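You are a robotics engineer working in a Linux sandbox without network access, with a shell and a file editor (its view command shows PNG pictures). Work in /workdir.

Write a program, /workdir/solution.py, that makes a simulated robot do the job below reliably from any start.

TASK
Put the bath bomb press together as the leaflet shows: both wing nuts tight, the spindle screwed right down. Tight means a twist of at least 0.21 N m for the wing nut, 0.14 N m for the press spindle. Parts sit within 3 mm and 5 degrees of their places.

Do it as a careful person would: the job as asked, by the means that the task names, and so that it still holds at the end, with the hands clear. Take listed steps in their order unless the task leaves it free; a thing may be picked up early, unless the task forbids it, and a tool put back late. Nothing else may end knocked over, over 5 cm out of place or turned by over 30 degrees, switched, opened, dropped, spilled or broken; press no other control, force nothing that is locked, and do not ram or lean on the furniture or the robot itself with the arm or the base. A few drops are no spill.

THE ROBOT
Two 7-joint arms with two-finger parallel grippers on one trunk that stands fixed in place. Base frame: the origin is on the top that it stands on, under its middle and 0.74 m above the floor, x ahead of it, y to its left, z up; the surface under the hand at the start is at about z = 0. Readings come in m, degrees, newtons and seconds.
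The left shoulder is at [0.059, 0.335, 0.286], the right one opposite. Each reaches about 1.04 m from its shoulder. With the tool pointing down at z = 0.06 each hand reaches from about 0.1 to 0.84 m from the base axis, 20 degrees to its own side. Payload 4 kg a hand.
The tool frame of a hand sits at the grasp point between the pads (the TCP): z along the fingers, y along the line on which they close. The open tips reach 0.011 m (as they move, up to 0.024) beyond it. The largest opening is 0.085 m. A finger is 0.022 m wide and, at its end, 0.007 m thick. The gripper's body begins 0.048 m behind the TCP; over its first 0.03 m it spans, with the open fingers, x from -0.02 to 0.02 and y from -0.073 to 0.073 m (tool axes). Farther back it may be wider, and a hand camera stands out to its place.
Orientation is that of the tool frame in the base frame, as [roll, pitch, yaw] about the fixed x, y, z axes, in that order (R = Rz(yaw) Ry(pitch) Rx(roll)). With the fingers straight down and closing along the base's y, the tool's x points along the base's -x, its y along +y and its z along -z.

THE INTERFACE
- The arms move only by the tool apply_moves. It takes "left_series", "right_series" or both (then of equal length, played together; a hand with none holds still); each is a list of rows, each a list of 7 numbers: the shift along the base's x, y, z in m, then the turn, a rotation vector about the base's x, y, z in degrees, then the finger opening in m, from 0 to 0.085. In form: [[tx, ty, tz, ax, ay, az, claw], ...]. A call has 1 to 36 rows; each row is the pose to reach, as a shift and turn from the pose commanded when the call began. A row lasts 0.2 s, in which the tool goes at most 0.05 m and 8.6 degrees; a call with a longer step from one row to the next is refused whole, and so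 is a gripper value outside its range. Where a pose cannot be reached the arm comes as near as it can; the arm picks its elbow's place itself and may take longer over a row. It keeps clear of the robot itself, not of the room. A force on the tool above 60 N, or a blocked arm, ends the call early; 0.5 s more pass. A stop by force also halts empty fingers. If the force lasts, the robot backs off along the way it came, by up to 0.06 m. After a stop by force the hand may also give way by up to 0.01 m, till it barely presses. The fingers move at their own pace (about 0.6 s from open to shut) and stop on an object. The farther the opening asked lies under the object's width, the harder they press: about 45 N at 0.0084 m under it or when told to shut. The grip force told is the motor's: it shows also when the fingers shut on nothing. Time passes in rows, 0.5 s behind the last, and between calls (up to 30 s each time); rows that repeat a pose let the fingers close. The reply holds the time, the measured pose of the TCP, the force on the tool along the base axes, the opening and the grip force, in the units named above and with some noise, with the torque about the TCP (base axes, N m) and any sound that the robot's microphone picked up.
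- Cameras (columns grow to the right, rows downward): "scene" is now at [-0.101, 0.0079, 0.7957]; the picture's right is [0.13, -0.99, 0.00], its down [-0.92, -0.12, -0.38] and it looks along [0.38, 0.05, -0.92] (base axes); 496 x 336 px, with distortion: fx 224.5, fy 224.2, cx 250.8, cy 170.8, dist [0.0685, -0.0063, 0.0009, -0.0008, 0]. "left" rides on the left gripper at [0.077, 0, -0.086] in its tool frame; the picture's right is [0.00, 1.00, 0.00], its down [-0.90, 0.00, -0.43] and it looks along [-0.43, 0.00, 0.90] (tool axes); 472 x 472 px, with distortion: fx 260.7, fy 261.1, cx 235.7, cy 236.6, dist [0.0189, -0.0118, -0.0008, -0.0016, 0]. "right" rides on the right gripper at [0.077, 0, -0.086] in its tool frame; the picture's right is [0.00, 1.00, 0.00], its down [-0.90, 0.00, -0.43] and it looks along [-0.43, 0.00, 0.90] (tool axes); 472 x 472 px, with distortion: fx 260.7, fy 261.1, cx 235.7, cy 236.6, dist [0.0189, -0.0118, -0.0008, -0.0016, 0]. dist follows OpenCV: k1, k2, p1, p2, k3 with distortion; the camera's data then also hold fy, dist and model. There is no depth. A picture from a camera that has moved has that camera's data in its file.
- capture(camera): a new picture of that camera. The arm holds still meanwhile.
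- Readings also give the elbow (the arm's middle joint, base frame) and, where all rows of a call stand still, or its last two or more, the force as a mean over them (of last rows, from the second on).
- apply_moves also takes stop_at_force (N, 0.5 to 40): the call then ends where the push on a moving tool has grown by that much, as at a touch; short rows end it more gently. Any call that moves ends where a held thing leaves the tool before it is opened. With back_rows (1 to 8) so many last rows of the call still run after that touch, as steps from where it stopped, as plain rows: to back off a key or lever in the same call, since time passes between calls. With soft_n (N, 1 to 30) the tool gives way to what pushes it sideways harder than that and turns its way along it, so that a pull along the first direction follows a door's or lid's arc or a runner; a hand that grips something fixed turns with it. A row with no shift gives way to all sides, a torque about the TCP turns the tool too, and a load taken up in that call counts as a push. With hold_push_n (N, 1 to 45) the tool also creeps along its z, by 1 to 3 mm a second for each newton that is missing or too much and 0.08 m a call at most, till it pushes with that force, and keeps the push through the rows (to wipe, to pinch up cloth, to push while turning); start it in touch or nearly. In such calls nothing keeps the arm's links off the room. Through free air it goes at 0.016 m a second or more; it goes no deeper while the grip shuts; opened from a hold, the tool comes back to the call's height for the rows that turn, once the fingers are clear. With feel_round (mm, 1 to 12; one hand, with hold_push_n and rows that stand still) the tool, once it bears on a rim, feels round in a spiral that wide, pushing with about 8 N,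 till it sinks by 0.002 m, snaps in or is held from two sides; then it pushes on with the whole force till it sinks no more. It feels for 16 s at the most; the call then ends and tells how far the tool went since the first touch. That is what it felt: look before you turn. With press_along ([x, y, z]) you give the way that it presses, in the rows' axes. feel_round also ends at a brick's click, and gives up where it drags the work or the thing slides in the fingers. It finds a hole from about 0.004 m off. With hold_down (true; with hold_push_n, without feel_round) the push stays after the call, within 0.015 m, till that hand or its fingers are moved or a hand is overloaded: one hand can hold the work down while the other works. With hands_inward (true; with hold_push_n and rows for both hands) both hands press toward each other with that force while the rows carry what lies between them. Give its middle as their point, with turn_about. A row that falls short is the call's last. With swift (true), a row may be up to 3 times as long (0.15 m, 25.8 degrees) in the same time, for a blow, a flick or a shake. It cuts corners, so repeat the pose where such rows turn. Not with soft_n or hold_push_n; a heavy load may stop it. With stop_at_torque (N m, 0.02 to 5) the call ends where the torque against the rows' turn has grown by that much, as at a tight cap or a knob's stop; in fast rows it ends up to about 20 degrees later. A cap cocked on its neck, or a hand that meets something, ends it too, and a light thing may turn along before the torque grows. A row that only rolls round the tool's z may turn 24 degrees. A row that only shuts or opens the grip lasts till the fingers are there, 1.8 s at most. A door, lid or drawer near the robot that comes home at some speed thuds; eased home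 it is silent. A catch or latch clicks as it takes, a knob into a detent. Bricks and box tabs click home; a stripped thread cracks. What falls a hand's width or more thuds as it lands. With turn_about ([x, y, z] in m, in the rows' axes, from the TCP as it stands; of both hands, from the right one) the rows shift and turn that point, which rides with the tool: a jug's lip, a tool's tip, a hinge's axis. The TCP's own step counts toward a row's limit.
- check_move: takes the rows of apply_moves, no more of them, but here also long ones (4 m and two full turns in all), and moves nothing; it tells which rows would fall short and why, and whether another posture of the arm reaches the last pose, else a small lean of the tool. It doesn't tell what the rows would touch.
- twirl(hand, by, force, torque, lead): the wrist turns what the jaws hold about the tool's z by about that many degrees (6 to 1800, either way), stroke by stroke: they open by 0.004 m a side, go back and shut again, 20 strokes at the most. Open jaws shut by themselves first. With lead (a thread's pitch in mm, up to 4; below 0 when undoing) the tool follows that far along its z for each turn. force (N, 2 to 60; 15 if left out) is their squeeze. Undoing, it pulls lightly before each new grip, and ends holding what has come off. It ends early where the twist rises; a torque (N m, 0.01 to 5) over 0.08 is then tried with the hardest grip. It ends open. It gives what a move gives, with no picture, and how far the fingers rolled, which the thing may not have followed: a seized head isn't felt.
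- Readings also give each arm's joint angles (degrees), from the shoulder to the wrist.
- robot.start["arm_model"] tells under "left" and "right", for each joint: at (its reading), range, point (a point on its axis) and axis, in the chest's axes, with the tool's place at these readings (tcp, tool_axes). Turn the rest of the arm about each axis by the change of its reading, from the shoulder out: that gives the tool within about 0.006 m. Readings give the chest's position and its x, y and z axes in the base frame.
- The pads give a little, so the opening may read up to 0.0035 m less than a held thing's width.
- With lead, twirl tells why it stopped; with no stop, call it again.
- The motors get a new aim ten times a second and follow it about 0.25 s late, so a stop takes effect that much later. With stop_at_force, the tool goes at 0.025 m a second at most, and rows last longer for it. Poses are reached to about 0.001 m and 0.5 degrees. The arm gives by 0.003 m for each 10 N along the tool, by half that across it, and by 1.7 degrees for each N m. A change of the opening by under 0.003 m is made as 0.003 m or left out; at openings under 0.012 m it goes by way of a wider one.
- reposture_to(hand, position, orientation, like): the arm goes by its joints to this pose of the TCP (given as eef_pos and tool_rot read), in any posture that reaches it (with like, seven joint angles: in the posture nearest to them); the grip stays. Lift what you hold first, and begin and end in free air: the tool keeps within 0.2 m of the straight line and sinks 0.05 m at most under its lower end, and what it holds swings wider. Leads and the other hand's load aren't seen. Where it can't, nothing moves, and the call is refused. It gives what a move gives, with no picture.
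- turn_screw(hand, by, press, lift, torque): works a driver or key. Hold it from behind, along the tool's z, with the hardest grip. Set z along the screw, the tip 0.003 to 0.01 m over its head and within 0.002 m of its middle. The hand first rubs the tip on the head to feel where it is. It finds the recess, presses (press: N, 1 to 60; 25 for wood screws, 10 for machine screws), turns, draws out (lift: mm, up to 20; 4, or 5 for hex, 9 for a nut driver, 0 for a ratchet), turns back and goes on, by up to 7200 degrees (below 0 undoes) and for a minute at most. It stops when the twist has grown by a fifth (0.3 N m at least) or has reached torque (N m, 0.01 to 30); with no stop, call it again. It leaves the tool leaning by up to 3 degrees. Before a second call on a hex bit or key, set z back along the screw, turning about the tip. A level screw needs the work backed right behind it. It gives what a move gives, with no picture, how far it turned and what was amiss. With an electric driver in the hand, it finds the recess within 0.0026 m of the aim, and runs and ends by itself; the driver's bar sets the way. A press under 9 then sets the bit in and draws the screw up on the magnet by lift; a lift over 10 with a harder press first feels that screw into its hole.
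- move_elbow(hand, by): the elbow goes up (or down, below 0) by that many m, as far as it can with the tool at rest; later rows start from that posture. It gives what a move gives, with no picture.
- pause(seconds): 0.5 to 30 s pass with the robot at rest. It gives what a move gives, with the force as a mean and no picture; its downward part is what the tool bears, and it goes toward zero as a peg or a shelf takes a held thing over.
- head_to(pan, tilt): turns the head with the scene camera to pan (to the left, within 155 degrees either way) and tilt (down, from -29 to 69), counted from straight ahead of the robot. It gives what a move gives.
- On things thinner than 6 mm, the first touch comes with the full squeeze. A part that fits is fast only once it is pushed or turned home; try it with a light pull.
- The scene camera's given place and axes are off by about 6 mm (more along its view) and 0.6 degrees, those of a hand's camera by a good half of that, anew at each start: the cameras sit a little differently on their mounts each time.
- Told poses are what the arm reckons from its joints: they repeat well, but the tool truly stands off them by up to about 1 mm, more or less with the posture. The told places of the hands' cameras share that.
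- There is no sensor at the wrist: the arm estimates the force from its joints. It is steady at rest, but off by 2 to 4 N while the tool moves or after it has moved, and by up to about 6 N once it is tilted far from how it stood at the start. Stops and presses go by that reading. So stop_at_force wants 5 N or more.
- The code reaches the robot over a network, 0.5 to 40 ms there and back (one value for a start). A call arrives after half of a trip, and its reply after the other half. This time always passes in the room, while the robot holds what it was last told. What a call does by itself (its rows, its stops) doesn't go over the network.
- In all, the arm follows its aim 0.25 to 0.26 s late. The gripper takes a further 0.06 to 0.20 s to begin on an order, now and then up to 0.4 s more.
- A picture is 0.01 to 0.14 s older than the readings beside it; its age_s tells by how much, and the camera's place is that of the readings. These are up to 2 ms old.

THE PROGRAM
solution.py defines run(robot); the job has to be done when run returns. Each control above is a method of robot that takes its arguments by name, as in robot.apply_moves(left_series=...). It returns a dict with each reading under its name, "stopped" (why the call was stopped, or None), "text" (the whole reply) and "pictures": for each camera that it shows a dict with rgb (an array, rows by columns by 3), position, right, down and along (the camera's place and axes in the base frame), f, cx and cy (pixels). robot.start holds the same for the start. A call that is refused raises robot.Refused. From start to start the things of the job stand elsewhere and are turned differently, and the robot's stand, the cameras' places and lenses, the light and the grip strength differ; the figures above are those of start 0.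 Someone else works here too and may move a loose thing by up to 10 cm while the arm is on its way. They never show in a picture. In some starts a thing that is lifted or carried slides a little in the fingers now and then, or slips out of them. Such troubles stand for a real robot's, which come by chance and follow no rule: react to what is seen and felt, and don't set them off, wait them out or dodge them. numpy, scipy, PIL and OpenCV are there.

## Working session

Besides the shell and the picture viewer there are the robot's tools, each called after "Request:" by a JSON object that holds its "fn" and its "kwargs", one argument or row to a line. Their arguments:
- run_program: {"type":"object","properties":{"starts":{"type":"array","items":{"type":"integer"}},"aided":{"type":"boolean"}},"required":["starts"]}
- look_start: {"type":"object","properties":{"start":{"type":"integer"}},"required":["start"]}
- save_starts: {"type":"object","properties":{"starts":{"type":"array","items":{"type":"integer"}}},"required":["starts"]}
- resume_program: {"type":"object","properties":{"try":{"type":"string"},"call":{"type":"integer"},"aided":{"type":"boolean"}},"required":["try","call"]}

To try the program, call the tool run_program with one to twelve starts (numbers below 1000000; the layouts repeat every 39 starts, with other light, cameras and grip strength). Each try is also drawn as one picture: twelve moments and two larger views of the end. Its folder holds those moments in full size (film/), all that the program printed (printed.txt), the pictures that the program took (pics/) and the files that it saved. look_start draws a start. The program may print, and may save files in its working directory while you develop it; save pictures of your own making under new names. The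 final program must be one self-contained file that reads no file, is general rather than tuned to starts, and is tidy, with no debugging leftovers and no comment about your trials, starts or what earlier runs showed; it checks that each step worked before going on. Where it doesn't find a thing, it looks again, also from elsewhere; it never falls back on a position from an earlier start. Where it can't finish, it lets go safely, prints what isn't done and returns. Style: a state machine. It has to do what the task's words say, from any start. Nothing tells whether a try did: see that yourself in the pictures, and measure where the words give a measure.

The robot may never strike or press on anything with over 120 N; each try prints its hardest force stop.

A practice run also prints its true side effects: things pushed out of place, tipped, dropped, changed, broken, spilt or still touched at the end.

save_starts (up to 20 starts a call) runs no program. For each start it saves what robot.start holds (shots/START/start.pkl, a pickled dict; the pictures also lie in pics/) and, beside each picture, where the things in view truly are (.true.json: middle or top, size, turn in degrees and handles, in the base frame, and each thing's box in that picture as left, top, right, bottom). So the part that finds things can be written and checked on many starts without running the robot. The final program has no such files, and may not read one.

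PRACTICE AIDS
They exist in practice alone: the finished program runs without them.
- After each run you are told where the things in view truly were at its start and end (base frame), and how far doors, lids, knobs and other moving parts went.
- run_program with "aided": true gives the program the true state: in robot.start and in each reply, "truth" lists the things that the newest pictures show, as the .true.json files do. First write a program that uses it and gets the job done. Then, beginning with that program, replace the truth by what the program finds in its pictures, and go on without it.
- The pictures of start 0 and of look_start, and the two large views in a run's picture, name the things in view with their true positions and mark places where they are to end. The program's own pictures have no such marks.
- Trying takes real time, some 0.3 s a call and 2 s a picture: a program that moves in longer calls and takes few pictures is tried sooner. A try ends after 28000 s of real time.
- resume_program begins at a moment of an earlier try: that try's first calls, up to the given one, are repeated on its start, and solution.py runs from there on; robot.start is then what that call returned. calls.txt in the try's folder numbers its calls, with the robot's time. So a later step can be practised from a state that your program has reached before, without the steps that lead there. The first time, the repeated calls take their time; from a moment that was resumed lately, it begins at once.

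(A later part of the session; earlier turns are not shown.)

```bash
cd /workdir && cat src/40_things.py src/60_scene.py
```

```text
# ---------------------------------------------------------------- the things of the job

def drum(radius, low, high, x=0.0, y=0.0, spacing=3.0):
    """The edges of a cylinder."""
    return np.concatenate([rim(radius, low, x, y, spacing), rim(radius, high, x, y, spacing),
                           flanks(radius, low, high, x, y, spacing)])


def patch(xs, ys, z):
    return [(x, y, z) for x in xs for y in ys]


POSTS = (-70.0, 70.0)
PLATE_TOP, PIN_TOP, SHOULDER, BAR_TOP, STUD_TOP = 16.0, 43.0, 142.0, 156.0, 169.0
BOARD_TOP, RAIL_TOP, BLOCK_TOP, PEG_TOP = 8.0, 20.0, 42.0, 36.0
BLOCK, SPRING_PEGS, NUT_PEGS = (65.0, 63.0), ((0.0, 45.0), (-75.0, 45.0)), ((-85.0, 63.0), (-20.0, 63.0))

BASE = Shape(
    [box((-95, 95), (-55, 55), (0, PLATE_TOP - 1)), cylinder(4, PLATE_TOP, PIN_TOP),
     *(cylinder(6, PLATE_TOP, SHOULDER, x) for x in POSTS),
     *(cylinder(3, SHOULDER, STUD_TOP, x) for x in POSTS)],
    [oblong(95, 55, PLATE_TOP - 1), flanks(4, 19, 39, spacing=2),
     *(flanks(5.9, 20, 139, x, spacing=5) for x in POSTS), *(rim(5.6, SHOULDER - 0.2, x) for x in POSTS),
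     *(flanks(2.9, 146, 166, x, spacing=1.5) for x in POSTS)],
    "teal", patch((-85, -40, 40, 85), (-44, -20, 20, 44), PLATE_TOP))

BOARD_MARKS = patch((-110, -55, 0, 55, 110), (-80, 0, 80), BOARD_TOP)
DIE_BOARD = Shape(
    [box((-120, 120), (-90, 90), (0, BOARD_TOP)), *(cylinder(5, BOARD_TOP, PEG_TOP, *at) for at in SPRING_PEGS)],
    [oblong(120, 90, BOARD_TOP, spacing=8)], "wood", BOARD_MARKS)
BAR_BOARD = Shape(
    [box((-120, 120), (-90, 90), (0, BOARD_TOP)),
     *(box((x - 5, x + 5), (-87, 32), (BOARD_TOP, RAIL_TOP)) for x in (-45, 45)),
     *(cylinder(2.5, BOARD_TOP, 17, *at) for at in NUT_PEGS),
     box((BLOCK[0] - 18, BLOCK[0] + 18), (BLOCK[1] - 18, BLOCK[1] + 18), (BOARD_TOP, BLOCK_TOP))],
    [oblong(120, 90, BOARD_TOP, spacing=10), oblong(18, 18, BLOCK_TOP, *BLOCK, spacing=3),
     rim(6.8, BLOCK_TOP, *BLOCK, spacing=1.5)], "wood", BOARD_MARKS)

BLOCK_FACE = Shape(BAR_BOARD.solids[-1:], [oblong(18, 18, BLOCK_TOP, *BLOCK, spacing=2), rim(6.8, BLOCK_TOP, *BLOCK, 1.2)],
                   "wood", patch((BLOCK[0] - 12, BLOCK[0] + 12), (BLOCK[1] - 12, BLOCK[1] + 12), BLOCK_TOP))

SHEET = pose((0, -97, 0), turn(X * 60.5))
LEAFLET = Shape(
    [box((-210, 210), (0, 303), (-6, 0)).at(SHEET), box((-210, 210), (45, 97), (0, 250))],
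    [stroke(carry(SHEET, corners), 8) for corners in (
        [(-210, 100, 0), (-210, 3, 0), (210, 3, 0), (210, 100, 0)],
        [(106, 25, 0), (198, 25, 0), (198, 77, 0), (106, 77, 0), (106, 25, 0)])],
    "teal", carry(SHEET, patch((115, 135, 170, 190), (32, 70), 0) + patch((-168, -135, -68, -35, 28, 72), (30,), 0)
                  + patch((-170, -70, 30, 130), (120,), 0)))

RING = Shape([cylinder(29, 0, 14, bore=5.2)], [drum(28.6, 0, 14), rim(5.4, 14, spacing=1.5)],
             "dark", np.r_[circle(14, 13, 5), circle(24, 13, 10)])
LOWER_DIE = Shape([cylinder(24, 0, 38)], [rim(23.8, 0), flanks(23.9, 0, 37), rim(22, 38, spacing=1.5), rim(24, 37.3)],
                  "steel", np.r_[circle(9, 38, 4), circle(19, 38, 8)])
SLEEVE = Shape([cylinder(28, 0, 62, bore=25)], [drum(27.9, 0, 62), rim(25.3, 62), rim(25.3, 0)],
               "yellow", np.r_[circle(26, 31, 10), circle(26, 54, 10)])
UPPER_DIE = Shape([cylinder(24, 0, 29), cylinder(9, 29, 48)],
                  [drum(23.9, 0, 29), rim(8.8, 47.5, spacing=1.3), flanks(9, 31, 46, spacing=1.3)],
                  "steel", np.r_[circle(4, 48, 3), circle(17, 29, 8)])
SPRING = Shape([cylinder(10, 0, 102, bore=7.5)], [flanks(9.6, 2, 100), rim(10, 1), rim(10, 101, spacing=1.5),
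                                                  rim(8, 101, spacing=1.5)],
               "wire", [(6.8 * math.cos(z), 6.8 * math.sin(z), z) for z in range(8, 97, 4)])
PLATEN = Shape([box((-85, 85), (-20, 20), (0, 8))],
               [oblong(85, 19.9, 8), oblong(85, 19.9, 0, spacing=10), *(rim(6.65, 8, x, spacing=1.5) for x in POSTS)],
               "steel", patch((-55, -28, 0, 28, 55), (-12, 12), 8))
CROSS_BAR = Shape([box((-85, 85), (-15, 15), (0, 14)), cylinder(12, 14, 18)],
                  [oblong(85, 14.9, 14), oblong(85, 14.9, 0, spacing=10), rim(12, 17.8, spacing=2),
                   rim(6.25, 18, spacing=1.5), *(rim(3.4, 14, x, spacing=1.1) for x in POSTS)],
                  "teal", patch((-80, -55, -40, -25, 25, 40, 55, 80), (-7, 7), 11))

HUB, WING_TIPS = 9.4, ((-16.6, 0, 14.5), (16.6, 0, 14.5))
WING = [(7, 2.7), (11.5, 5), (14.5, 8), (16.3, 11.5), (16.6, 14.5), (16, 17.5), (14.3, 19.3), (12, 19.6),
        (9.7, 18.3), (8.2, 14.7), (6.3, 9.5)]
WING_NUT = Shape(
    [cylinder(7, 0, HUB),
     *(box((-3.6, 3.6), (-1.5, 1.5), (-7.5, 7.5)).at(pose((side * 11.4, 0, 11.7), turn(Y * side * 18)))
       for side in (-1, 1))],
    [drum(7, 0, HUB, spacing=1.5), rim(3, HUB),
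     *(stroke([(side * x, y, z) for x, z in WING], 1.8) for side in (-1, 1) for y in (-1.3, 1.3))],
    "brass", [(side * x, 0, z) for x, z in ((3, 3), (4, 7), (10, 7), (12, 11), (13, 16)) for side in (-1, 1)])

LOBES = circle(19, 0, 6)[:, :2]
STAR = [(21.3 + 2.7 * math.cos(6 * a)) * np.array([math.cos(a), math.sin(a)]) for a in np.radians(range(0, 361, 6))]
SPINDLE = Shape(
    [cylinder(5.8, 0, 60), cylinder(10, 32, 37), cylinder(18.4, 60, 76), *(cylinder(4.6, 60, 76, *at) for at in LOBES)],
    [flanks(5.6, 4, 31, spacing=2), rim(4, 0), drum(10, 32, 37), flanks(6, 38, 59, spacing=2),
     *(stroke([(*at, z) for at in STAR]) for z in (60.3, 75.7)), *(flanks(5, 61, 75, *at) for at in LOBES)],
    "dark", np.r_[circle(8, 70, 3), circle(17, 69, 6)])
# ---------------------------------------------------------------- what stands where

TABLE = box((-1000, 2000), (-1500, 1500), (-100, 0))
TRUNK = [cylinder(48, 0, 110), cylinder(35, 110, 900), cylinder(52, 0, 340, 59, 335), cylinder(52, 0, 340, 59, -335)]
WORKSPACE = ((60, -600), (680, 700))

# How far a fit may stray from its start: three shifts, three turns.
FLAT = (6, 6, 1.5, 0.3, 0.3, 4)
LOOSE = (5, 5, 4, 8, 8, 10)

# How many pixels a fit looks round, pass by pass, in far and in close views.
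FAR = (4, 3, 2, 1.5)
CLOSE = (8, 5, 3.5, 2.5, 1.5, 1.5)


class Thing:
    def __init__(self, name, shape, p=None):
        self.name, self.shape, self.pose = name, shape, p

    @property
    def solids(self):
        return [] if self.pose is None else self.shape.at(self.pose)

    @property
    def middle(self):
        return carry(self.pose, self.shape.middle)


class Part(Thing):
    def __init__(self, name):
        super().__init__(name, KINDS[name].shape)
        self.kind, self.in_press = KINDS[name], False

    def squared(self, p):
        """Of the poses that look like p, the most upright; a round part's y comes to lie level."""
        if self.kind.flips and p[2, 2] < 0:
            p = p @ about(self.shape.middle, X * 180)
        if self.kind.period == 0 and tilt_of(p) > 0.1:
            p = p @ spun(Z * math.degrees(math.atan2(p[2, 1], p[2, 0])))
        return p


def best_of(judged):
    return max(judged, key=lambda j: j[0], default=(0.0, None))


class Scene:
    def __init__(self):
        self.table = Thing("table", None, pose())
        self.base, self.leaflet = Thing("base", BASE), Thing("leaflet", LEAFLET)
        self.bar_board, self.die_board = Thing("bar board", BAR_BOARD), Thing("die board", DIE_BOARD)
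        self.parts = [Part(name) for name, _ in STEPS]

    def part(self, name):
        return next(part for part in self.parts if part.name == name)

    @property
    def wall(self):
        """The leaflet stands at the back of the table; the arms keep out of the room behind it."""
        return box((540 if self.leaflet.pose is None else self.leaflet.middle[0] + 45, 2000), (-1500, 1500), (0, 1500))

    def standing(self, without=None):
        things = [self.base, self.leaflet, self.bar_board, self.die_board, *self.parts]
        return [*TRUNK, *(s for thing in things if thing is not without for s in thing.solids)]

    def solids(self, without=None):
        return [TABLE, self.wall, *self.standing(without)]

    def floors(self):
        """The level boxes on which a loose part may rest."""
        bar = self.part("cross bar")
        return [TABLE, *self.base.solids[:1], *self.bar_board.solids[:3], *self.die_board.solids[:1],
                *bar.solids[:bar.in_press]]

    def screens(self, thing, point=None, reach=240.0):
        """The solids near a thing that may hide it."""
        return [s for s in self.standing(thing) if s.distance(thing.middle if point is None else point) < reach]

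    def put_base(self, p):
        """Sets the base's pose; what sits in the press goes with it."""
        for part in self.parts:
            if part.in_press:
                part.pose = p @ inverse(self.base.pose) @ part.pose
        self.base.pose = p

    def taken(self, part):
        """The room that the other loose parts fill."""
        return [Solid(s.frame, s.half, s.is_round)
                for other in self.parts if other is not part and not other.in_press for s in other.solids]

    def plausible(self, part, p):
        """From 1 down to 0 for a loose part at a pose where it would float or stand in something else."""
        skin = carry(p, part.shape.skin)
        grounds = [TABLE, *(s for thing in (self.base, self.bar_board, self.die_board) for s in thing.solids[:1])]
        pressed = [s for other in self.parts if other.in_press for s in other.solids]
        room = clearance(carry(p, part.shape.middle)[None], self.taken(part) + pressed)
        value = ramp(clearance(skin, grounds), -6, -2.5) * (room > 2)
        if self.bar_board.pose is not None and self.die_board.pose is not None:
            value *= 0.3 + 0.7 * ramp(clearance(skin, [TABLE, *self.standing(part)], 8), 6, 2.5)
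        return value

    def judge(self, thing, start, views, spread, reaches=FAR, axes=None):
        """Fits a thing; gives how well the views bear it out, and its pose."""
        others = self.screens(thing, carry(start, thing.shape.middle))
        found = fit(thing.shape, start, views, spread, reaches, others, axes)
        merit = found.support * thing.shape.colour_match(found.pose, views, others)
        if isinstance(thing, Part) and not thing.in_press:
            merit *= self.plausible(thing, found.pose)
        return merit, found.pose

    def best(self, thing, guesses, views, spread, reaches=FAR):
        return best_of(self.judge(thing, guess, views, spread, reaches) for guess in guesses)

    def find_fixture(self, thing, search, poses, taken, least):
        merit, p = self.best(thing, search.guesses(thing.shape, poses, 4, taken), search.views, FLAT)
        return p if merit > least else None

    def find_base(self, search):
        p = self.find_fixture(self.base, search, rests(BASE, [(0, 0)], [0], 180), self.leaflet.solids, 0.2)
        if p is not None:
            turned = self.base.pose is not None and p[:3, 0] @ self.base.pose[:3, 0] < 0
            self.put_base(p @ spun(Z * 180 * turned))
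        return p is not None

    def find_part(self, part, search, hunches=(), reaches=FAR, enough=0.22):
        """The merit and pose of the best match for a part, tried in its usual ways of lying first."""
        kind, taken = part.kind, [*TRUNK, *self.leaflet.solids, *self.taken(part)]
        best = self.best(part, hunches, search.views, LOOSE, reaches)
        upper = [PLATE_TOP, *([BAR_TOP] if part.name == "wing nut" and self.part("cross bar").in_press else [])]
        for ways, floors in ((kind.usual, kind.floors), (kind.fallen, (0.0, BOARD_TOP)), (kind.usual + kind.fallen, upper)):
            guesses = [guess for way in ways for guess in search.guesses(
                kind.shape, rests(kind.shape, [way], floors, kind.period), 3, taken)]
            best = best_of([best, self.best(part, guesses, search.views, LOOSE, reaches)])
            if best[0] > enough:
                break
        return best

    def find_near(self, part, views):
        """The merit and pose of a part in close views, at or round its last place."""
        at, screens = part.middle[:2], [*TRUNK, *self.base.solids, *self.leaflet.solids]
        best = self.judge(part, part.pose, views, LOOSE, CLOSE)
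        for reach, enough in ((12, 0.5), (130, 0.3)):
            if best[0] < enough:
                search = Search(views, at - reach, at + reach, screens)
                best = best_of([best, self.find_part(part, search, reaches=CLOSE, enough=0.3)])
        if best[0] < 0.55:
            jolts = np.random.default_rng(0).normal(size=(16, 2, 3))
            starts = [shifted(about(carry(best[1], part.shape.middle), spin * 300 / part.shape.radius) @ best[1], 3 * shift)
                      for shift, spin in jolts]
            best = best_of([best, self.best(part, starts, views, LOOSE, CLOSE[1:])])
        return best[0], part.squared(self.rested(part, self.levelled(part, *best, views)))

    def levelled(self, part, merit, p, views):
        """A pose that stands or lies exactly level, if the views bear that out about as well as p."""
        tilt = 90 * round(tilt_of(p) / 90)
        if abs(tilt - tilt_of(p)) > 400 / (np.abs(part.shape.skin[:, :2]).max() + 15):
            return p
        hinge = unit(cross(Z, p[:3, 2] + 1e-6 * X))
        start = about(carry(p, part.shape.middle), hinge * (tilt - tilt_of(p))) @ p
        spread = (5, 5, 4, 0.05, 8 if tilt == 90 else 0.05, 10)
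        level = self.judge(part, start, views, spread, (3, 2, 1.5), np.stack([hinge, cross(Z, hinge), Z], 1))
        return level[1] if level[0] > 0.85 * merit else p

    def rested(self, part, p):
        """Pictures tell a height less well than the floor on which a part rests does."""
        gap = height_over(carry(p, part.shape.skin), self.floors())
        return shifted(p, -Z * gap) if -6 < gap < 2.5 and part.name != "spindle" else p

    @staticmethod
    def adopt(part, merit, p):
        part.pose = part.squared(p) if merit > 0.13 else None

    def find_springs(self, springs, search):
        """Looks on the pegs first, which also tells which way round their board lies."""
        boards = [] if self.die_board.pose is None else [self.die_board.pose @ spun(Z * yaw) for yaw in (0, 180)]
        pegs = [board @ pose((*at, BOARD_TOP)) for board in boards for at in SPRING_PEGS]
        for spring in springs:
            self.adopt(spring, *self.find_part(spring, search, pegs))
        feet = [spring.pose[:3, 3] for spring in springs if spring.pose is not None]
        self.die_board.pose = min(boards, default=None, key=lambda p: sum(
            clearance(foot[None], DIE_BOARD.at(p)[1:]) for foot in feet) - p[0, 1])

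    def read(self, views, held=None):
        """Finds everything that is not in the press or the hand, the surest things first."""
        if self.leaflet.pose is None:
            facing = [spun(Z * yaw) for yaw in range(-120, -59, 2)]
            self.leaflet.pose = self.find_fixture(
                self.leaflet, Search(views, (380, -300), (680, 420), TRUNK), facing, [], 0.1)
        search = Search(views, *WORKSPACE, TRUNK + self.leaflet.solids)
        self.find_base(search)
        loose = [part for part in self.parts if not part.in_press and part is not held]
        boards = (self.bar_board, self.die_board)
        before = [(thing.name, thing.pose) for thing in (*loose, *boards) if thing.pose is not None]
        for thing in (*loose, *boards):
            thing.pose = None
        for name in ("cross bar", "platen", "sleeve", "spindle", "riser ring", "upper die", "lower die", "wing nut"):
            for part in loose:
                if part.name == name:
                    self.adopt(part, *self.find_part(part, search, [p for was, p in before if was == name]))
        for board, period in zip(boards, (360, 180)):
            found = self.find_fixture(board, search, rests(board.shape, [(0, 0)], [0], period), self.bar_board.solids, 0.15)
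            board.pose = dict(before).get(board.name) if found is None else found
        self.find_springs([part for part in loose if part.name == "spring"], search)
```

```bash
cd /workdir && cat src/70_plans.py
```

```text
# ---------------------------------------------------------------- planning grasps

LEAST_GAP = 3.5
MOST_LEAN = 62.0
STANDOFF = 75.0


class Site(typing.NamedTuple):
    """Where a part may be set down: poses in the frame of a thing, each with a cost."""
    anchor: Thing
    places: list
    costs: np.ndarray = 0.0
    depth: float = 0.0  # how far the part slides down into its place
    lean: float = MOST_LEAN  # how far the hand may lean there
    stroke: float = 0.0  # how far it must be able to turn the part clockwise there
    in_press: bool = False

    def least_costs(self, held):
        leans = np.degrees(np.arccos(np.clip(-np.array(self.places)[:, 2, :3] @ held[2, :3], -1, 1)))
        return self.costs + lean_cost(leans) + 100 * (leans > self.lean)


class Grasps(typing.NamedTuple):
    """Tool poses that take a part in the same way."""
    cost: float
    width: float
    spare: float  # how far the tool may be raised
    pose: np.ndarray  # the part's
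    tools: list


class Plan(typing.NamedTuple):
    cost: float
    arm: Arm
    grasps: Grasps
    tool: np.ndarray
    opening: float
    site: Site

    @property
    def held(self):
        return inverse(self.tool) @ self.grasps.pose


def backed(tool, distance):
    return tool @ pose(-Z * distance)


def lean_of(tool):
    return 180 - tilt_of(tool)


def lean_cost(lean):
    return lean / 6 + (lean / 30) ** 2


def set_on(shape, spot, lie):
    """The pose in which a shape, turned as lie, rests on a level spot with its middle over it."""
    return spot @ shifted(lie, -np.r_[carry(lie, shape.middle)[:2], carry(lie, shape.skin)[:, 2].min()])


def spins(p, step):
    return [p @ spun(Z * spin) for spin in np.arange(0, 360, step)]


def crowding(arm, tools, opening, solids):
    """A cost for how tight it is for the hand and the joints at the poses, the last the deepest."""
    slack = arm.slack(tools, solids)
    if slack < 0:
        return math.inf
    gap = 18.0
    for tool in (shifted(tools[-1], 10 * Z), *tools[:-1]):
        gap = hand_gap(tool, opening, solids, gap)
        if gap < LEAST_GAP:
            return math.inf
    if hand_gap(tools[-1], opening, solids, LEAST_GAP) < LEAST_GAP - 0.1:
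        return math.inf
    return ((18 - gap) / 6) ** 2 + (max(0.0, 25 - slack) / 14) ** 2


def berths(arm, held, width, site, solids, indifference=0.0):
    """The cost and index of each place of a site at which the hand has room, the cheapest first."""
    places = [site.anchor.pose @ place for place in site.places]
    tools, now = [place @ inverse(held) for place in places], arm.pose
    queue = [(cost + (3 - np.trace(tool[:3, :3] @ now[:3, :3].T)) / 7, index, False)
             for index, (cost, tool) in enumerate(zip(site.least_costs(held), tools))]
    heapq.heapify(queue)
    while queue:
        cost, index, checked = heapq.heappop(queue)
        if checked:
            yield cost + indifference, index
            continue
        tool = tools[index]
        above = shifted(tool, Z * (site.depth + 45))
        way = [above, shifted(tool, Z * (site.depth / 2 + 10)), backed(tool, 35), tool]
        if site.stroke:
            way = [*(about(places[index][:3, 3], -Z * by) @ tool for by in np.linspace(site.stroke, 0, 7)[:-1]), above, tool]
        cost += crowding(arm, way, width + 10, solids) if lean_of(tool) < site.lean + 25 else math.inf
        if cost < math.inf:
            heapq.heappush(queue, (cost - indifference, index, True))


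def pick_poses(part, p, grip, pitch):
    """Tool poses that take a part at pose p from above or from a slant, with level fingers if it lies."""
    lying = 45 < tilt_of(p) < 135
    for yaw in (0, 180) if lying and not part.kind.period else grip.yaws:
        tool = p @ grip.tool(yaw, pitch)
        if abs(tool[2, 1]) < 0.45:
            if lying:
                level = swing_onto(tool[:3, 1], unit(tool[:3, 1] * [1, 1, 0]))
                lower = abs(tool[2, 1]) * grip.width / 2
                tool = shifted(about(carry(p, Z * grip.height), turn_of(level)) @ tool, -Z * lower)
            if lean_of(tool) < MOST_LEAN:
                yield tool


def pinches(tips, across, width):
    """The two upright tool poses whose fingertips close on a point along a direction."""
    yaw = math.degrees(math.atan2(across[1], across[0]))
    return [backed(pose(tips, pointing_down(yaw + side)), tip_reach(width)) for side in (90, -90)]


def is_lying_nut(name, p):
    return name == "wing nut" and tilt_of(p) > 45


def true_grasps(part):
    """Grasps that leave a part's fitting faces free."""
    if is_lying_nut(part.name, part.pose):
        a, b = carry(part.pose, WING_TIPS)
        width, upward = math.hypot(*(a - b)[:2]), unit(part.pose[:3, 2] * [1, 1, 0])
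        for cost, offset in enumerate((4.0, 1.0, 6.5, -4.0)):
            for tool in pinches(np.r_[(a + b)[:2] / 2, min(a[2], b[2]) - 5] + upward * offset, a - b, width):
                yield Grasps(cost, width, 3.0, part.pose, [tool])
        return
    poses = [part.pose]
    if part.kind.flips and tilt_of(part.pose) > 60:
        poses.append(part.pose @ about(part.shape.middle, X * 180))
    for p, (rank, grip), pitch in itertools.product(poses, enumerate(part.kind.grips), np.arange(-172.5, 181, 7.5)):
        tools = list(pick_poses(part, p, grip, pitch))
        if tools:
            yield Grasps(2 * rank + lean_cost(min(map(lean_of, tools))), grip.width, grip.spare, p, tools)


def hub_grasps(part):
    """Grasps on the two faces of a lying nut's hub, over its wings."""
    hub, upward = carry(part.pose, Z * HUB / 2), unit(part.pose[:3, 2] * [1, 1, 0])
    for offset in (0, 3.5, -3.5, 7, -7):
        yield Grasps(abs(offset) / 4, HUB, 4.5, part.pose, pinches(hub + cross(Z, upward) * offset - Z, upward, HUB))


def rough_grasps(part):
    """Grasps from above across any two facing sides of a part, good for moving it as it lies."""
    for yaw, offset in itertools.product(range(0, 180, 15), range(-30, 31, 5)):
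        frame = pose(part.middle, pointing_down(yaw)) @ pose(X * offset)
        points = carry(inverse(frame) @ part.pose, part.shape.skin)
        points = points[np.abs(points[:, 0]) < 11.5]
        if len(points) < len(part.shape.skin) / 12:
            continue
        low, high = points[:, 1].min(), points[:, 1].max()
        a, b = points[points[:, 1] < low + 1.2], points[points[:, 1] > high - 1.2]
        askew = np.maximum(np.maximum(a.min(0) - b.max(0), b.min(0) - a.max(0)), 0)[::2].max() / (high - low)
        on_edge = min(a[:, 0].max(), b[:, 0].max(), -a[:, 0].min(), -b[:, 0].min()) < -8
        if 8 < high - low < 66 and askew < 0.3 and not on_edge:
            tips = max(a[:, 2].min(), b[:, 2].min()) + 10
            for lean in (0, 12, -12):
                tool = backed(frame @ pose((0, (low + high) / 2, tips), turn(Y * lean)), tip_reach(high - low))
                yield Grasps(abs(offset) / 6 + 15 * askew + lean_cost(abs(lean)), high - low, 8, part.pose,
                             [tool, tool @ spun(Z * 180)])


def best_pick(arm, shape, grasps, solids):
    """Of tool poses round a part, the one with the most room: its cost, itself and the opening."""
    best, own = (math.inf, None, None), shape.at(grasps.pose)
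    for tool in sorted(grasps.tools, key=lambda tool: apart(tool, arm.pose)[1]):
        least, raised = apart(tool, arm.pose)[1] / 400, 0.0
        if least >= best[0] or arm.slack([tool]) < 0:
            continue
        while raised <= grasps.spare:
            lack = LEAST_GAP - min(hand_gap(shifted(tool, Z * raised), grasps.width, solids, LEAST_GAP),
                                   hand_gap(shifted(tool, Z * raised), grasps.width + 5.5, own, LEAST_GAP + 1) - 0.6)
            if lack < 0.05:
                break
            raised += max(lack, 0.2)
        else:
            continue
        tool = shifted(tool, Z * raised)
        way = [shifted(tool, 60 * Z), backed(tool, STANDOFF), backed(tool, 40), tool]
        for extra, room in ((0.0, 16), (1.5, 9), (4.0, 5.5)):
            cost = least + extra + 6 * raised / grasps.spare
            if cost < best[0]:
                cost += crowding(arm, way, grasps.width + room, solids)
                best = min(best, (cost, tool, grasps.width + room), key=lambda b: b[0])
    return best


def plan_grasp(arms, part, choices, site, solids):
    """The cheapest of the grasps that also lets the part be set down at the site; or None."""
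    options = []
    for grasps in choices:
        at_site = min(site.least_costs(inverse(tool) @ grasps.pose).min() for tool in grasps.tools[:3])
        for arm in arms if at_site < 100 else ():
            far = max(0.0, np.linalg.norm((part.middle - arm.chain.shoulder)[:2]) - 400) / 80
            options.append((grasps.cost + far, at_site, arm, grasps))
    best = Plan(math.inf, *[None] * 5)
    for least, at_site, arm, grasps in sorted(options, key=lambda option: option[0] + option[1]):
        if least + at_site + 2 >= best.cost:
            break
        cost, tool, opening = best_pick(arm, part.shape, grasps, solids)
        if least + cost + at_site + 1 < best.cost:
            cost += next(berths(arm, inverse(tool) @ grasps.pose, grasps.width, site, solids, 2.0), [math.inf])[0]
            best = min(best, Plan(least + cost, arm, grasps, tool, opening, site), key=lambda plan: plan.cost)
    return best if best.cost < 100 else None


def plan_push(arms, part, solids):
    """An arm and two poses between which its shut fingers shove a part to where it has more room; or None."""
    skin, options = carry(part.pose, part.shape.skin), []
    upright = [solid for solid in solids if solid.bounds[5] > skin[:, 2].min() + 2.5]
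    for yaw, length in itertools.product(range(0, 360, 20), (25, 45)):
        way = turn(Z * yaw) @ X
        gaps = [clearance(skin + way * length * share, upright) for share in (0, 0.3, 0.6, 1)]
        if min(gaps[1:]) >= min(gaps[0], 2) and gaps[-1] > 8:
            options.append((length / 5 - gaps[-1], yaw, length, way))
    for _, yaw, length, way in sorted(options, key=lambda option: option[0]):
        ahead, aside = (skin - part.middle) @ way, (skin - part.middle) @ cross(Z, way)
        for height in np.arange(skin[:, 2].min() + 2, skin[:, 2].max() - 3):
            touched = (np.abs(aside) < 9) & (skin[:, 2] > height + 2)
            if not touched.any():
                break
            tips = part.middle * [1, 1, 0] + Z * height + way * (ahead[touched].min() - 7.5)
            for arm, spin, lean in itertools.product(arms, (90, -90), (0, 15, -15)):
                tool = backed(pose(tips, pointing_down(yaw + spin) @ turn(Y * lean)), tip_reach(0) + abs(lean) / 5)
                start, end = shifted(tool, -way * 5), shifted(tool, way * length)
                way_in = [shifted(start, 70 * Z), start]
                if (min(hand_gap(p, 0, solids) for p in (start, tool, end)) >= LEAST_GAP + 1
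                        and crowding(arm, way_in, 0, solids + part.solids) < math.inf and arm.slack([start, end]) >= 0):
                    return arm, start, end
    return None


def in_sight(arm, tool, point, solids):
    eye = carry(tool, arm.mount[:3, 3])
    return clearance(np.linspace(eye, point + 30 * unit(eye - point), 20), solids, 8) > 5


def lookouts(arm, point, solids):
    """Poses from which the hand's camera sees a point, each from another side."""
    options, sights = [], []
    for yaw, lean, distance in itertools.product(range(0, 360, 30), (0, 20, -20, 40, -40), (85, 125, 180)):
        tool = backed(pose(point, pointing_down(yaw) @ turn(Y * lean)), distance)
        options.append((distance / 30 + abs(lean) / 15, tool))

    def serves(tool):
        sight = unit(carry(tool, arm.mount[:3, 3]) - point)
        return (all(sight @ other < 0.87 for other in sights) and arm.slack([tool], solids) > 3
                and hand_gap(tool, FULL_OPENING, solids) > 20 and in_sight(arm, tool, point, solids))

    while True:
        options.sort(key=lambda option: option[0] + arm.effort(arm.pose, option[1]) / 90)
        tool = next((tool for _, tool in options if serves(tool)), None)
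        if tool is None:
            return
        sights.append(unit(carry(tool, arm.mount[:3, 3]) - point))
        yield tool


def vantage(arm, tool, point, opening, solids, load=None):
    """A pose from which the camera sees a point from another side than it does from the given one."""
    for lift, swing in itertools.product((0, 40, 90, 150), (65, -65, 40, -40, 100, -100)):
        p = shifted(about(point, Z * swing) @ tool, Z * lift)
        if (arm.slack([p, tool], solids) >= 0 and hand_gap(p, opening, solids) >= 15
                and in_sight(arm, p, point, solids) and (load is None or clearance(carry(p, load), solids) > 10)):
            return p
    return shifted(tool, 70 * Z)


def free_spots(scene, part, near, arm):
    """Places on the bare table between the boards' ends, with room round them and in easy reach."""
    across = [thing.middle[1] for thing in (scene.bar_board, scene.base, scene.die_board) if thing.pose is not None]
    grid = np.stack(np.meshgrid(np.arange(160, 540, 20), np.arange(min(across) - 170, max(across) + 140, 20), [4.0]),
                    -1).reshape(-1, 3)
    room = np.min([solid.distance(grid) for solid in [*scene.standing(part), scene.wall]], 0)
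    reach = np.linalg.norm((grid - arm.chain.shoulder)[:, :2], axis=1)
    merit = np.minimum(room, 70) - np.linalg.norm(grid - near, axis=1) / 8 - np.maximum(320 - reach, 0)
    merit[(room < part.shape.radius + 14) | (reach < 285) | (reach > 600)] = -math.inf
    spots = []
    while len(spots) < 3 and merit.max() > -math.inf:
        spots.append(grid[merit.argmax()] * [1, 1, 0])
        merit[np.linalg.norm(grid - spots[-1], axis=1) < 80] = -math.inf
    return spots


# ---------------------------------------------------------------- where parts are set down

def press_site(scene, kind, x):
    """A part's place in the press; for a screw, where its thread starts."""
    height = kind.thread.start if kind.thread else kind.seat + kind.drop
    site = Site(scene.base, spins(pose((x, 0, height)), kind.period or 20), depth=kind.entry - height, in_press=True)
    if kind.thread:
        return site._replace(places=spins(pose((x, 0, height)), 15), lean=4, stroke=kind.thread.stroke)
    return site


def stand_site(scene, part, spots):
    """Where a part is stood up, to be taken anew from above.

    The spindle goes into its block. A nut goes onto the cross bar, where the hand can lie level;
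    set down at a slant, it rocks upright.
    """
    if part.name == "spindle" and scene.bar_board.pose is not None:
        return Site(scene.bar_board, spins(pose((*BLOCK, BLOCK_TOP - 32)), 20), depth=32)
    if part.name == "wing nut":
        ways = [(set_on(WING_NUT, spot, spun(X * slant)), (slant / 9) ** 2)
                for x in (-37, -30, 30, 37) for spot in spins(pose((x, 0, BAR_TOP)), 15) for slant in (0, 12, -12, 24, -24)]
        return Site(scene.base, [place for place, _ in ways], np.array([cost for _, cost in ways]), lean=98)
    places = [place for spot in spots for place in spins(pose(spot), part.kind.period or 20)]
    return Site(scene.table, places) if places and part.name != "spindle" else None


def table_site(scene, part, p, spots):
    """Where a part at pose p is laid clear: as it lies, but a nut flat and what is upside down on its side."""
    lies = [pose(axes=p[:3, :3])]
    if is_lying_nut(part.name, p):
        lies = spins(spun(X * 87), 180)
    elif tilt_of(p) > 150:
        lies += spins(spun(X * 90), 30)
    places = [set_on(part.shape, turned, lie) for spot in spots for turned in spins(pose(spot), 30) for lie in lies]
    costs = np.array([np.linalg.norm(place[:3, 3] - p[:3, 3]) / 60 + 40 * (tilt_of(place) > 150) for place in places])
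    return Site(scene.table, places, costs) if places else None
```

```bash
cd /workdir && cat src/80_job.py
```

```text
# ---------------------------------------------------------------- the job, as a state machine

# How far a fit may stray: a part that sits firm in the hand, one that has slid, one in the press.
STEADY = (1.0, 0.3, 1.5, 0.4, 1.0, 0.4)
SLID = (4.0, 0.5, 4.0, 0.6, 6.0, 1.5)
IN_PRESS = (1.5, 1.5, 1.5, 1.0, 1.0, 1.0)

# Where a hand looks down from, for the left side: x, y and yaw. Each new survey takes the next round.
ROUNDS = (((330, 410, 50), (360, 250, 0), (330, 90, -50), (300, 50, -140)),
          ((380, 470, 110), (390, 300, 60), (370, 140, 100), (340, -20, 20), (280, 120, -90)),
          ((330, 520, -20), (350, 340, -70), (380, 190, -120), (260, 60, -170), (250, -60, -60)))

MOST_STATES = 120  # for one step of the leaflet
MOST_TWIST = 0.6


class Job:
    """Each state is a method that returns the next state."""

    def __init__(self, robot):
        self.rig, self.scene = Rig(robot), Scene()
        self.step = self.states = self.surveys = self.misses = 0
        self.arm = self.part = self.plan = self.held = self.place = None
        self.merit, self.base_lost, self.trouble = 0.0, False, "it took too many tries"

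    def run(self):
        state = self.survey
        while state:
            self.states += 1
            if self.states > MOST_STATES and self.held is None:
                state = self.finish
            try:
                state = self.enter(state)
            except Setback as setback:
                self.note("SETBACK", setback)
                self.trouble = str(setback)
                state = self.recover if state != self.finish else None

    def enter(self, state):
        return state()

    def note(self, *words):
        pass

    # -- moving and looking

    def obstacles(self, arm, without=None):
        return self.scene.solids(without) + self.rig.other(arm).solids

    def use(self, arm):
        """Makes an arm the working one and takes the other out of its way."""
        other = self.rig.other(arm)
        if apart(other.pose, other.home)[0] > 20:
            other.travel(other.home, self.obstacles(other))
        self.arm = arm

    def go(self, goal, then=()):
        load = None if self.held is None else carry(self.held, self.part.shape.skin)
        self.arm.travel(goal, self.obstacles(self.arm), then, load)

    def look(self, poses):
        views = []
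        for p in poses:
            self.go(p)
            views.append(self.view())
        return views

    def view(self):
        """A view from the working hand; what it holds is measured anew in it."""
        view = self.arm.view()
        if self.held is not None:
            self.check_grip()
            self.measure_held(view)
            view.blinds += self.part.shape.at(self.arm.pose @ self.held)
        return view

    @property
    def holding(self):
        return self.held is not None and self.arm.width > self.arm.opening + 2.5

    def check_grip(self):
        if not self.holding:
            raise Setback(f"the {self.part.name} is not in the fingers")

    def measure_held(self, view):
        """Finds the held part in the hand, also where it has slid or swung."""
        shape, views = self.part.shape, [view.moved(inverse(self.arm.pose))]
        steady = fit(shape, self.held, views, STEADY, (4, 3, 2, 1.5, 1.5))
        down, pads = -self.arm.pose[2, :3] * [1, 0, 1], Z * (tip_reach(self.arm.width) - 8)
        slid = max((fit(shape, shifted(about(pads, Y * swing) @ self.held, down * slide), views, SLID, (6, 4, 2.5, 1.5))
                    for slide in (0, 4, 8, 13) for swing in (0, 9, -9, 20, -20)), key=lambda found: found.support)
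        found = slid if slid.support > 1.15 * steady.support + 0.03 else steady
        self.note("held", found.support, self.held, found.pose, views)
        if found.support > 0.3 * (1 - self.states / MOST_STATES):
            self.held = found.pose
        elif self.plan.site.anchor is not self.scene.table:
            raise Setback(f"the {self.part.name} does not lie in the fingers as it should")

    def measure_base(self, views):
        scene = self.scene
        found = fit(BASE, scene.base.pose, views, (3, 3, 1.5, 0.15, 0.15, 1.5), (6, 4, 2.5, 1.5, 1.5),
                    scene.screens(scene.base))
        self.note("base", found.support, scene.base.pose, found.pose, views)
        if found.support < 0.3:
            self.base_lost = True
            raise Setback("the base is not where it was")
        scene.put_base(found.pose)

    def measure_site(self, views, place):
        """Where the views put a place of the site, lined up with what guides the part there."""
        scene, site = self.scene, self.plan.site
        if site.anchor is scene.bar_board:
            found = fit(BLOCK_FACE, site.anchor.pose, views, (3, 3, 1.5, 0.3, 0.3, 1), CLOSE)
            self.note("block", found.support, site.anchor.pose, found.pose, views)
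            site.anchor.pose = found.pose
        elif site.anchor is scene.base:
            self.measure_base(views)
        place = site.anchor.pose @ place
        if site.in_press and self.part.kind.guide:
            guide = scene.part(self.part.kind.guide)
            found = fit(guide.shape, guide.pose, views, (1, 1, 0.5, 0.3, 0.3, 0.3), (2.5, 1.5, 1.5), scene.screens(guide))
            self.note("guide", found.support, guide.pose, found.pose, views)
            guide.pose = found.pose
            top = carry(guide.pose, Z * guide.shape.skin[:, 2].max())
            place[:2, 3] += (top - carry(place, Z * site.depth))[:2]
        return place

    # -- planning

    @property
    def seat(self):
        """Where the part of this step belongs."""
        name, x = STEPS[self.step]
        return self.scene.base.pose @ pose((x, 0, KINDS[name].seat))

    def on_thread(self, part):
        x, y, z = (inverse(self.seat) @ part.pose)[:3, 3]
        thread = part.kind.thread
        return bool(thread) and math.hypot(x, y) < 2.5 and -3 < z < thread.start - part.kind.seat + 2 and tilt_of(part.pose) < 8

    def spots(self, near, arms):
        return [spot for arm in arms for spot in free_spots(self.scene, self.part, near, arm)]

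    def plan_onward(self, part):
        """Plans to take a part to the press or else to stand it up; or None."""
        scene, solids, grasps = self.scene, self.scene.solids(self.part), list(true_grasps(part))
        site = press_site(scene, part.kind, STEPS[self.step][1])
        if self.on_thread(part):
            site = site._replace(anchor=scene.table, places=[part.pose], depth=0)
        plan = plan_grasp(self.rig.arms, part, grasps, site, solids)
        if plan or self.on_thread(part):
            return plan
        site = stand_site(scene, part, self.spots(part.middle, self.rig.arms))
        return site and plan_grasp(self.rig.arms, part, grasps, site, solids)

    def plan_aside(self):
        """Plans to lay the part on the bare table, if possible so that it can go onward from there; or None."""
        part, solids = self.part, self.scene.solids(self.part)
        site = table_site(self.scene, part, part.pose, self.spots(part.middle, self.rig.arms))
        grasps = [*true_grasps(part), *(hub_grasps if is_lying_nut(part.name, part.pose) else rough_grasps)(part)]
        plan = site and plan_grasp(self.rig.arms, part, grasps, site, solids)
        if plan:
            laid = copy.copy(part)
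            for _, index in itertools.islice(berths(plan.arm, plan.held, plan.grasps.width, site, solids, 2.0), 60):
                laid.pose = part.squared(site.places[index])
                if self.plan_onward(laid):
                    site.costs[index] -= 30
                    break
        return plan

    # -- states

    def survey(self):
        """Looks over the table from above with both hands."""
        rig, views = self.rig, []
        skyline = [box((-1000, 2000), (-1500, 1500), (-100, 285)), *TRUNK]
        for arm in sorted(rig.arms, key=lambda arm: -arm.outward * arm.pose[1, 3]):
            arm.move(shifted(arm.pose, Z * max(0.0, 330 - arm.pose[2, 3])), 40)
            if arm is not self.arm or self.held is None:
                arm.opening = FULL_OPENING
            arm.travel(arm.home, skyline + rig.other(arm).solids)
        stations = ROUNDS[self.surveys % len(ROUNDS)]
        self.surveys += 1
        for arm in rig.arms:
            if arm.opening == FULL_OPENING:
                snaps = []
                for x, y, yaw in stations:
                    arm.travel(pose((x, 20 + arm.outward * y, 330), pointing_down(arm.outward * yaw)),
                               skyline + rig.other(arm).solids)
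                    snaps.append(arm.snap())
                arm.travel(arm.home, skyline + rig.other(arm).solids)
                if arm.mount is None:
                    arm.calibrate(snaps)
                views += map(arm.view, snaps)
        self.scene.read(views, self.part if self.held is not None else None)
        self.base_lost = False
        return self.choose if self.held is None else self.carry

    def choose(self):
        """Picks the part for the leaflet's next step."""
        if self.step == len(STEPS):
            return self.finish
        name = STEPS[self.step][0]
        loose = [part for part in self.scene.parts if part.name == name and not part.in_press and part.pose is not None]
        if not loose or self.scene.base.pose is None:
            raise Setback(f"the {'base' if loose else name} is not in sight")
        self.part = min(loose, key=lambda part: (not self.on_thread(part), tilt_of(part.pose)))
        return self.locate

    def locate(self):
        """Looks at the part closely from several sides and plans how to take it."""
        part, before, views, found = self.part, self.part.middle, [], None
        plan = self.plan_onward(part)
        arms = sorted(self.rig.arms, key=lambda arm: (plan and arm is not plan.arm, abs(arm.home[1, 3] - before[1])))
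        self.merit = 0.0
        for arm in arms * 2:
            if self.merit > 0.33 or len(views) > 3:
                break
            self.use(arm)
            arm.opening = max(arm.opening, 60)
            views += self.look(itertools.islice(lookouts(arm, before, self.obstacles(arm, part)), 2))
            if len(views) > 1:
                self.merit, found = self.scene.find_near(part, views)
                self.note("seen", self.merit, part.pose, found, views)
        if self.merit < 0.2:
            raise Setback(f"the {part.name} is not where it was")
        part.pose = found
        if np.linalg.norm(part.middle - before) > 25:
            return self.locate
        self.plan = self.plan_onward(part) or self.plan_aside()
        return self.approach if self.plan else self.nudge

    def nudge(self):
        """Shoves a part away from what keeps the fingers from it."""
        part = self.part
        push = plan_push(self.rig.arms, part, self.scene.solids(part))
        if push is None:
            raise Setback(f"there is no way to take the {part.name}")
        arm, start, end = push
        self.use(arm)
        arm.opening = 0.0
        self.go(shifted(start, 45 * Z), [start, end])
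        arm.set_opening(0)
        if arm.feel(start, 5, 7) > 3:
            raise Setback(f"the hand met something beside the {part.name}")
        arm.feel(end, 3, 10)
        part.pose = shifted(part.pose, (arm.pose - start)[:3, 3] * [0.85, 0.85, 0])
        arm.move(shifted(arm.pose, unit((start - end)[:3, 3]) * 3), 3)
        arm.move(shifted(arm.pose, 45 * Z), 10)
        return self.locate

    def approach(self):
        """Stands off the part with open fingers and takes a last look at it."""
        part, plan = self.part, self.plan
        self.use(plan.arm)
        plan.arm.opening = plan.opening
        self.go(backed(plan.tool, STANDOFF), [plan.tool])
        view = self.view()
        merit, p = self.scene.judge(part, plan.grasps.pose, [view], (2, 2, 0.2, 0.1, 0.1, 0.3), (3, 2, 1.5))
        self.note("seen", merit, plan.grasps.pose, p, [view])
        if merit < 0.35 * self.merit:
            return self.locate
        shift = (p - plan.grasps.pose)[:3, 3] * [1, 1, 0]
        part.pose = shifted(plan.grasps.pose, shift)
        self.plan = plan._replace(tool=shifted(plan.tool, shift), grasps=plan.grasps._replace(pose=part.pose))
        return self.grasp

    def grasp(self):
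        """Takes the part; where the fingertips have to come right down to the floor, they feel for it."""
        part, plan, arm = self.part, self.plan, self.arm
        width, held = plan.grasps.width, plan.held
        arm.move(backed(plan.tool, 40), 12)
        if arm.feel(backed(plan.tool, 3), 5, 8) > 3:
            raise Setback(f"the hand met something on its way to the {part.name}")
        if is_lying_nut(part.name, part.pose) and width > HUB and hand_gap(plan.tool, width, self.scene.floors()) < LEAST_GAP + 0.5:
            arm.feel(shifted(plan.tool, -Z * 4), 1.2, 6, 8)
        else:
            arm.feel(plan.tool, 3, 8)
            held = shifted(held, ((inverse(arm.pose) @ part.pose) - held)[:3, 3] * [1, 0, 1])
        self.note("at", (arm.pose - plan.tool)[:3, 3])
        arm.set_opening(width - 10)
        self.note("gripped", arm.width, arm.reading("grasp_force"), arm.reading("force"))
        if not -6 < arm.width - width < (3 if width > HUB else 12):
            arm.set_opening(plan.opening)
            arm.move(backed(arm.pose, 30), 8)
            return self.locate
        self.held, self.misses = held, 0
        if self.on_thread(part):
            self.place = part.pose
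            return self.screw
        part.pose = None
        arm.move(shifted(arm.pose, Z * (38 if part.name in ("spring", "spindle") else 18)), 6)
        self.check_grip()
        return self.carry

    def carry(self):
        """Brings the part over its site and measures both."""
        arm, site, views = self.arm, self.plan.site, []
        solids = self.obstacles(arm)
        index = next(berths(arm, self.held, self.plan.grasps.width, site, solids), (None, None))[1]
        if index is None:
            raise Setback(f"there is no way to set the {self.part.name} down")
        above = shifted(site.anchor.pose @ site.places[index], Z * (site.depth + 14))
        if site.anchor is not self.scene.table:
            views += self.look([vantage(arm, shifted(above @ inverse(self.held), 20 * Z), above[:3, 3] - 14 * Z,
                                        arm.width, solids, carry(self.held, self.part.shape.skin))])
        self.go(above @ inverse(self.held), [shifted(above @ inverse(self.held), -Z * (site.depth + 14))])
        self.place = self.measure_site([*views, self.view()], site.places[index])
        return self.insert

    def insert(self):
        """Lowers the part into its place, feeling round for the way in where it sticks."""
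        arm, site, up = self.arm, self.plan.site, self.plan.site.anchor.pose[:3, 2]
        seat = self.place @ inverse(self.held)
        hover = shifted(seat, up * (site.depth + 3))
        arm.move(hover, 8)
        if site.depth:
            arm.settle(hover)
        beyond = (0 if self.part.kind.drop else 2.5) if site.depth else 2.5 if site.anchor is self.scene.base else 5
        rows = line(arm.pose, shifted(seat, up * max(site.depth - 6, 0)), 1.5)
        for attempt in range(3):
            self.check_grip()
            arm.play(rows + line(rows[-1], shifted(seat, -up * beyond), 4.0), stop_at_force=11 if site.depth else 6)
            short = (arm.pose - seat)[2, 3]
            self.note("inserted", short, (arm.pose - seat)[:2, 3], arm.reading("force"))
            self.check_grip()
            if short < (3.2 if site.anchor is not self.scene.table else 8):
                return self.screw if site.stroke else self.release
            if site.depth and attempt < 2:
                arm.play([arm.pose] * 2, hold_push_n=9, feel_round=3, press_along=(-up).tolist())
                self.note("felt", (arm.pose - seat)[:3, 3])
            rows = [arm.pose]
        arm.move(shifted(arm.pose, up * (site.depth + 14 - short)), 6)
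        raise Setback(f"the {self.part.name} did not go home")

    def screw(self):
        """Turns the part down its thread, stroke by stroke, until the twist says that it is tight."""
        arm, part, thread = self.arm, self.part, self.part.kind.thread
        axis, lead, width = self.seat[:3, 2], thread.pitch / 360, self.plan.grasps.width
        start, part.pose, self.held = self.place @ inverse(self.held), self.place, None
        depth, turned, phase, stop = (part.pose - self.seat)[2, 3], 0.0, 0.0, 0.3

        def moved(angle, way):
            return pose(-axis * min(lead * way, depth + 0.5)) @ about(self.place[:3, 3], -axis * angle)

        while turned < depth / lead + 4 * 360:
            angles = np.linspace(phase, thread.stroke, 2 + int((thread.stroke - phase) / 9))[1:]
            arm.play([moved(angle, turned + angle - phase) @ start for angle in angles], stop_at_torque=stop)
            gained = wrap(lean_and_yaw(start)[1] - lean_and_yaw(arm.pose)[1] - 90) + 90 - phase
            turned, phase, twist = turned + gained, phase + gained, arm.twist
            part.pose = moved(phase, turned) @ self.place
            self.note("stroke", gained, depth - lead * turned, arm.width, arm.reading("force"))
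            arm.set_opening(thread.opening)
            self.note("twist", twist - arm.twist)
            if twist - arm.twist > 1.2 * thread.tight + 0.05:
                part.pose = shifted(part.pose, Z * (self.seat - part.pose)[2, 3])
                arm.move(backed(arm.pose, 35), 8)
                return self.verify
            stop = stop + 0.05 if gained < 30 else 0.3
            if stop > MOST_TWIST:
                break
            if phase > thread.stroke - 15:
                arm.play([moved(phase - back, turned) @ start for back in np.linspace(0, thread.stroke, 9)[1:]])
                phase -= thread.stroke
            arm.set_opening(width - 10)
            if abs(arm.width - width) > 8:
                break
        arm.set_opening(thread.opening)
        raise Setback(f"the {part.name} does not get tight")

    def release(self):
        arm, part, site = self.arm, self.part, self.plan.site
        part.pose = part.squared(self.place)
        if site.in_press:
            part.pose = part.pose @ pose(-Z * part.kind.drop)
        elif tilt_of(part.pose) < 35:
            part.pose = self.scene.rested(part, about(part.pose[:3, 3], turn_of(swing_onto(part.pose[:3, 2], Z))) @ part.pose)
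        arm.set_opening(self.plan.grasps.width + 10)
        self.held = None
        arm.move(backed(arm.pose, 35), 8)
        return self.verify if site.in_press else self.locate

    def verify(self):
        """Sees that the part sits in its place."""
        arm, part, scene = self.arm, self.part, self.scene
        above = shifted(arm.pose, 45 * Z)
        views = self.look((above, vantage(arm, above, part.middle, arm.opening, self.obstacles(arm))))
        part.in_press = True
        self.measure_base(views)
        merit, part.pose = scene.judge(part, part.pose, views, IN_PRESS, (5, 3, 2, 1.5, 1.5))
        self.note("seen", merit, self.seat, part.pose, views)
        if merit < 0.15 or np.linalg.norm(part.middle - carry(self.seat, part.shape.middle)) > 3 or tilt_of(part.pose) > 4:
            part.in_press = False
            return self.locate
        self.step, self.states = self.step + 1, 0
        return self.choose

    def recover(self):
        """Gets clear after a setback: has another go with what is in the hand, or looks over the table again."""
        arm, part = self.arm, self.part
        if self.holding:
            self.misses += 1
            site = table_site(self.scene, part, self.plan.grasps.pose, self.spots(arm.pose[:3, 3], [arm]))
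            if self.misses > 5 or (self.misses > 2 and site is None):
                return self.lower
            if self.misses > 2:
                self.plan = self.plan._replace(site=site)
            return self.survey if self.base_lost else self.carry
        if self.held is not None:
            lost, self.held = arm.pose @ self.held, None
            arm.set_opening(self.plan.grasps.width + 10)
            if self.plan.site.in_press and not part.kind.thread and np.linalg.norm((lost - self.seat)[:2, 3]) < 4:
                part.pose = shifted(lost, (self.seat - lost)[:3, 3])
                return self.verify
        if arm is not None:
            arm.move(backed(arm.pose, 30), 8)
        return self.survey

    def lower(self):
        """As a last resort, sets the part down on whatever is under it."""
        arm, self.held = self.arm, None
        arm.feel(shifted(arm.pose, -Z * arm.pose[2, 3]), 5, 7)
        arm.set_opening(self.plan.grasps.width + 10)
        return self.recover

    def finish(self):
        if self.step < len(STEPS):
            print(f"Not done ({self.trouble}):", ", ".join(name for name, _ in STEPS[self.step:]))
        for arm in self.rig.arms:
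            if apart(arm.pose, arm.home)[0] > 20:
                arm.travel(arm.home, self.obstacles(arm))


def run(robot):
    Job(robot).run()
```

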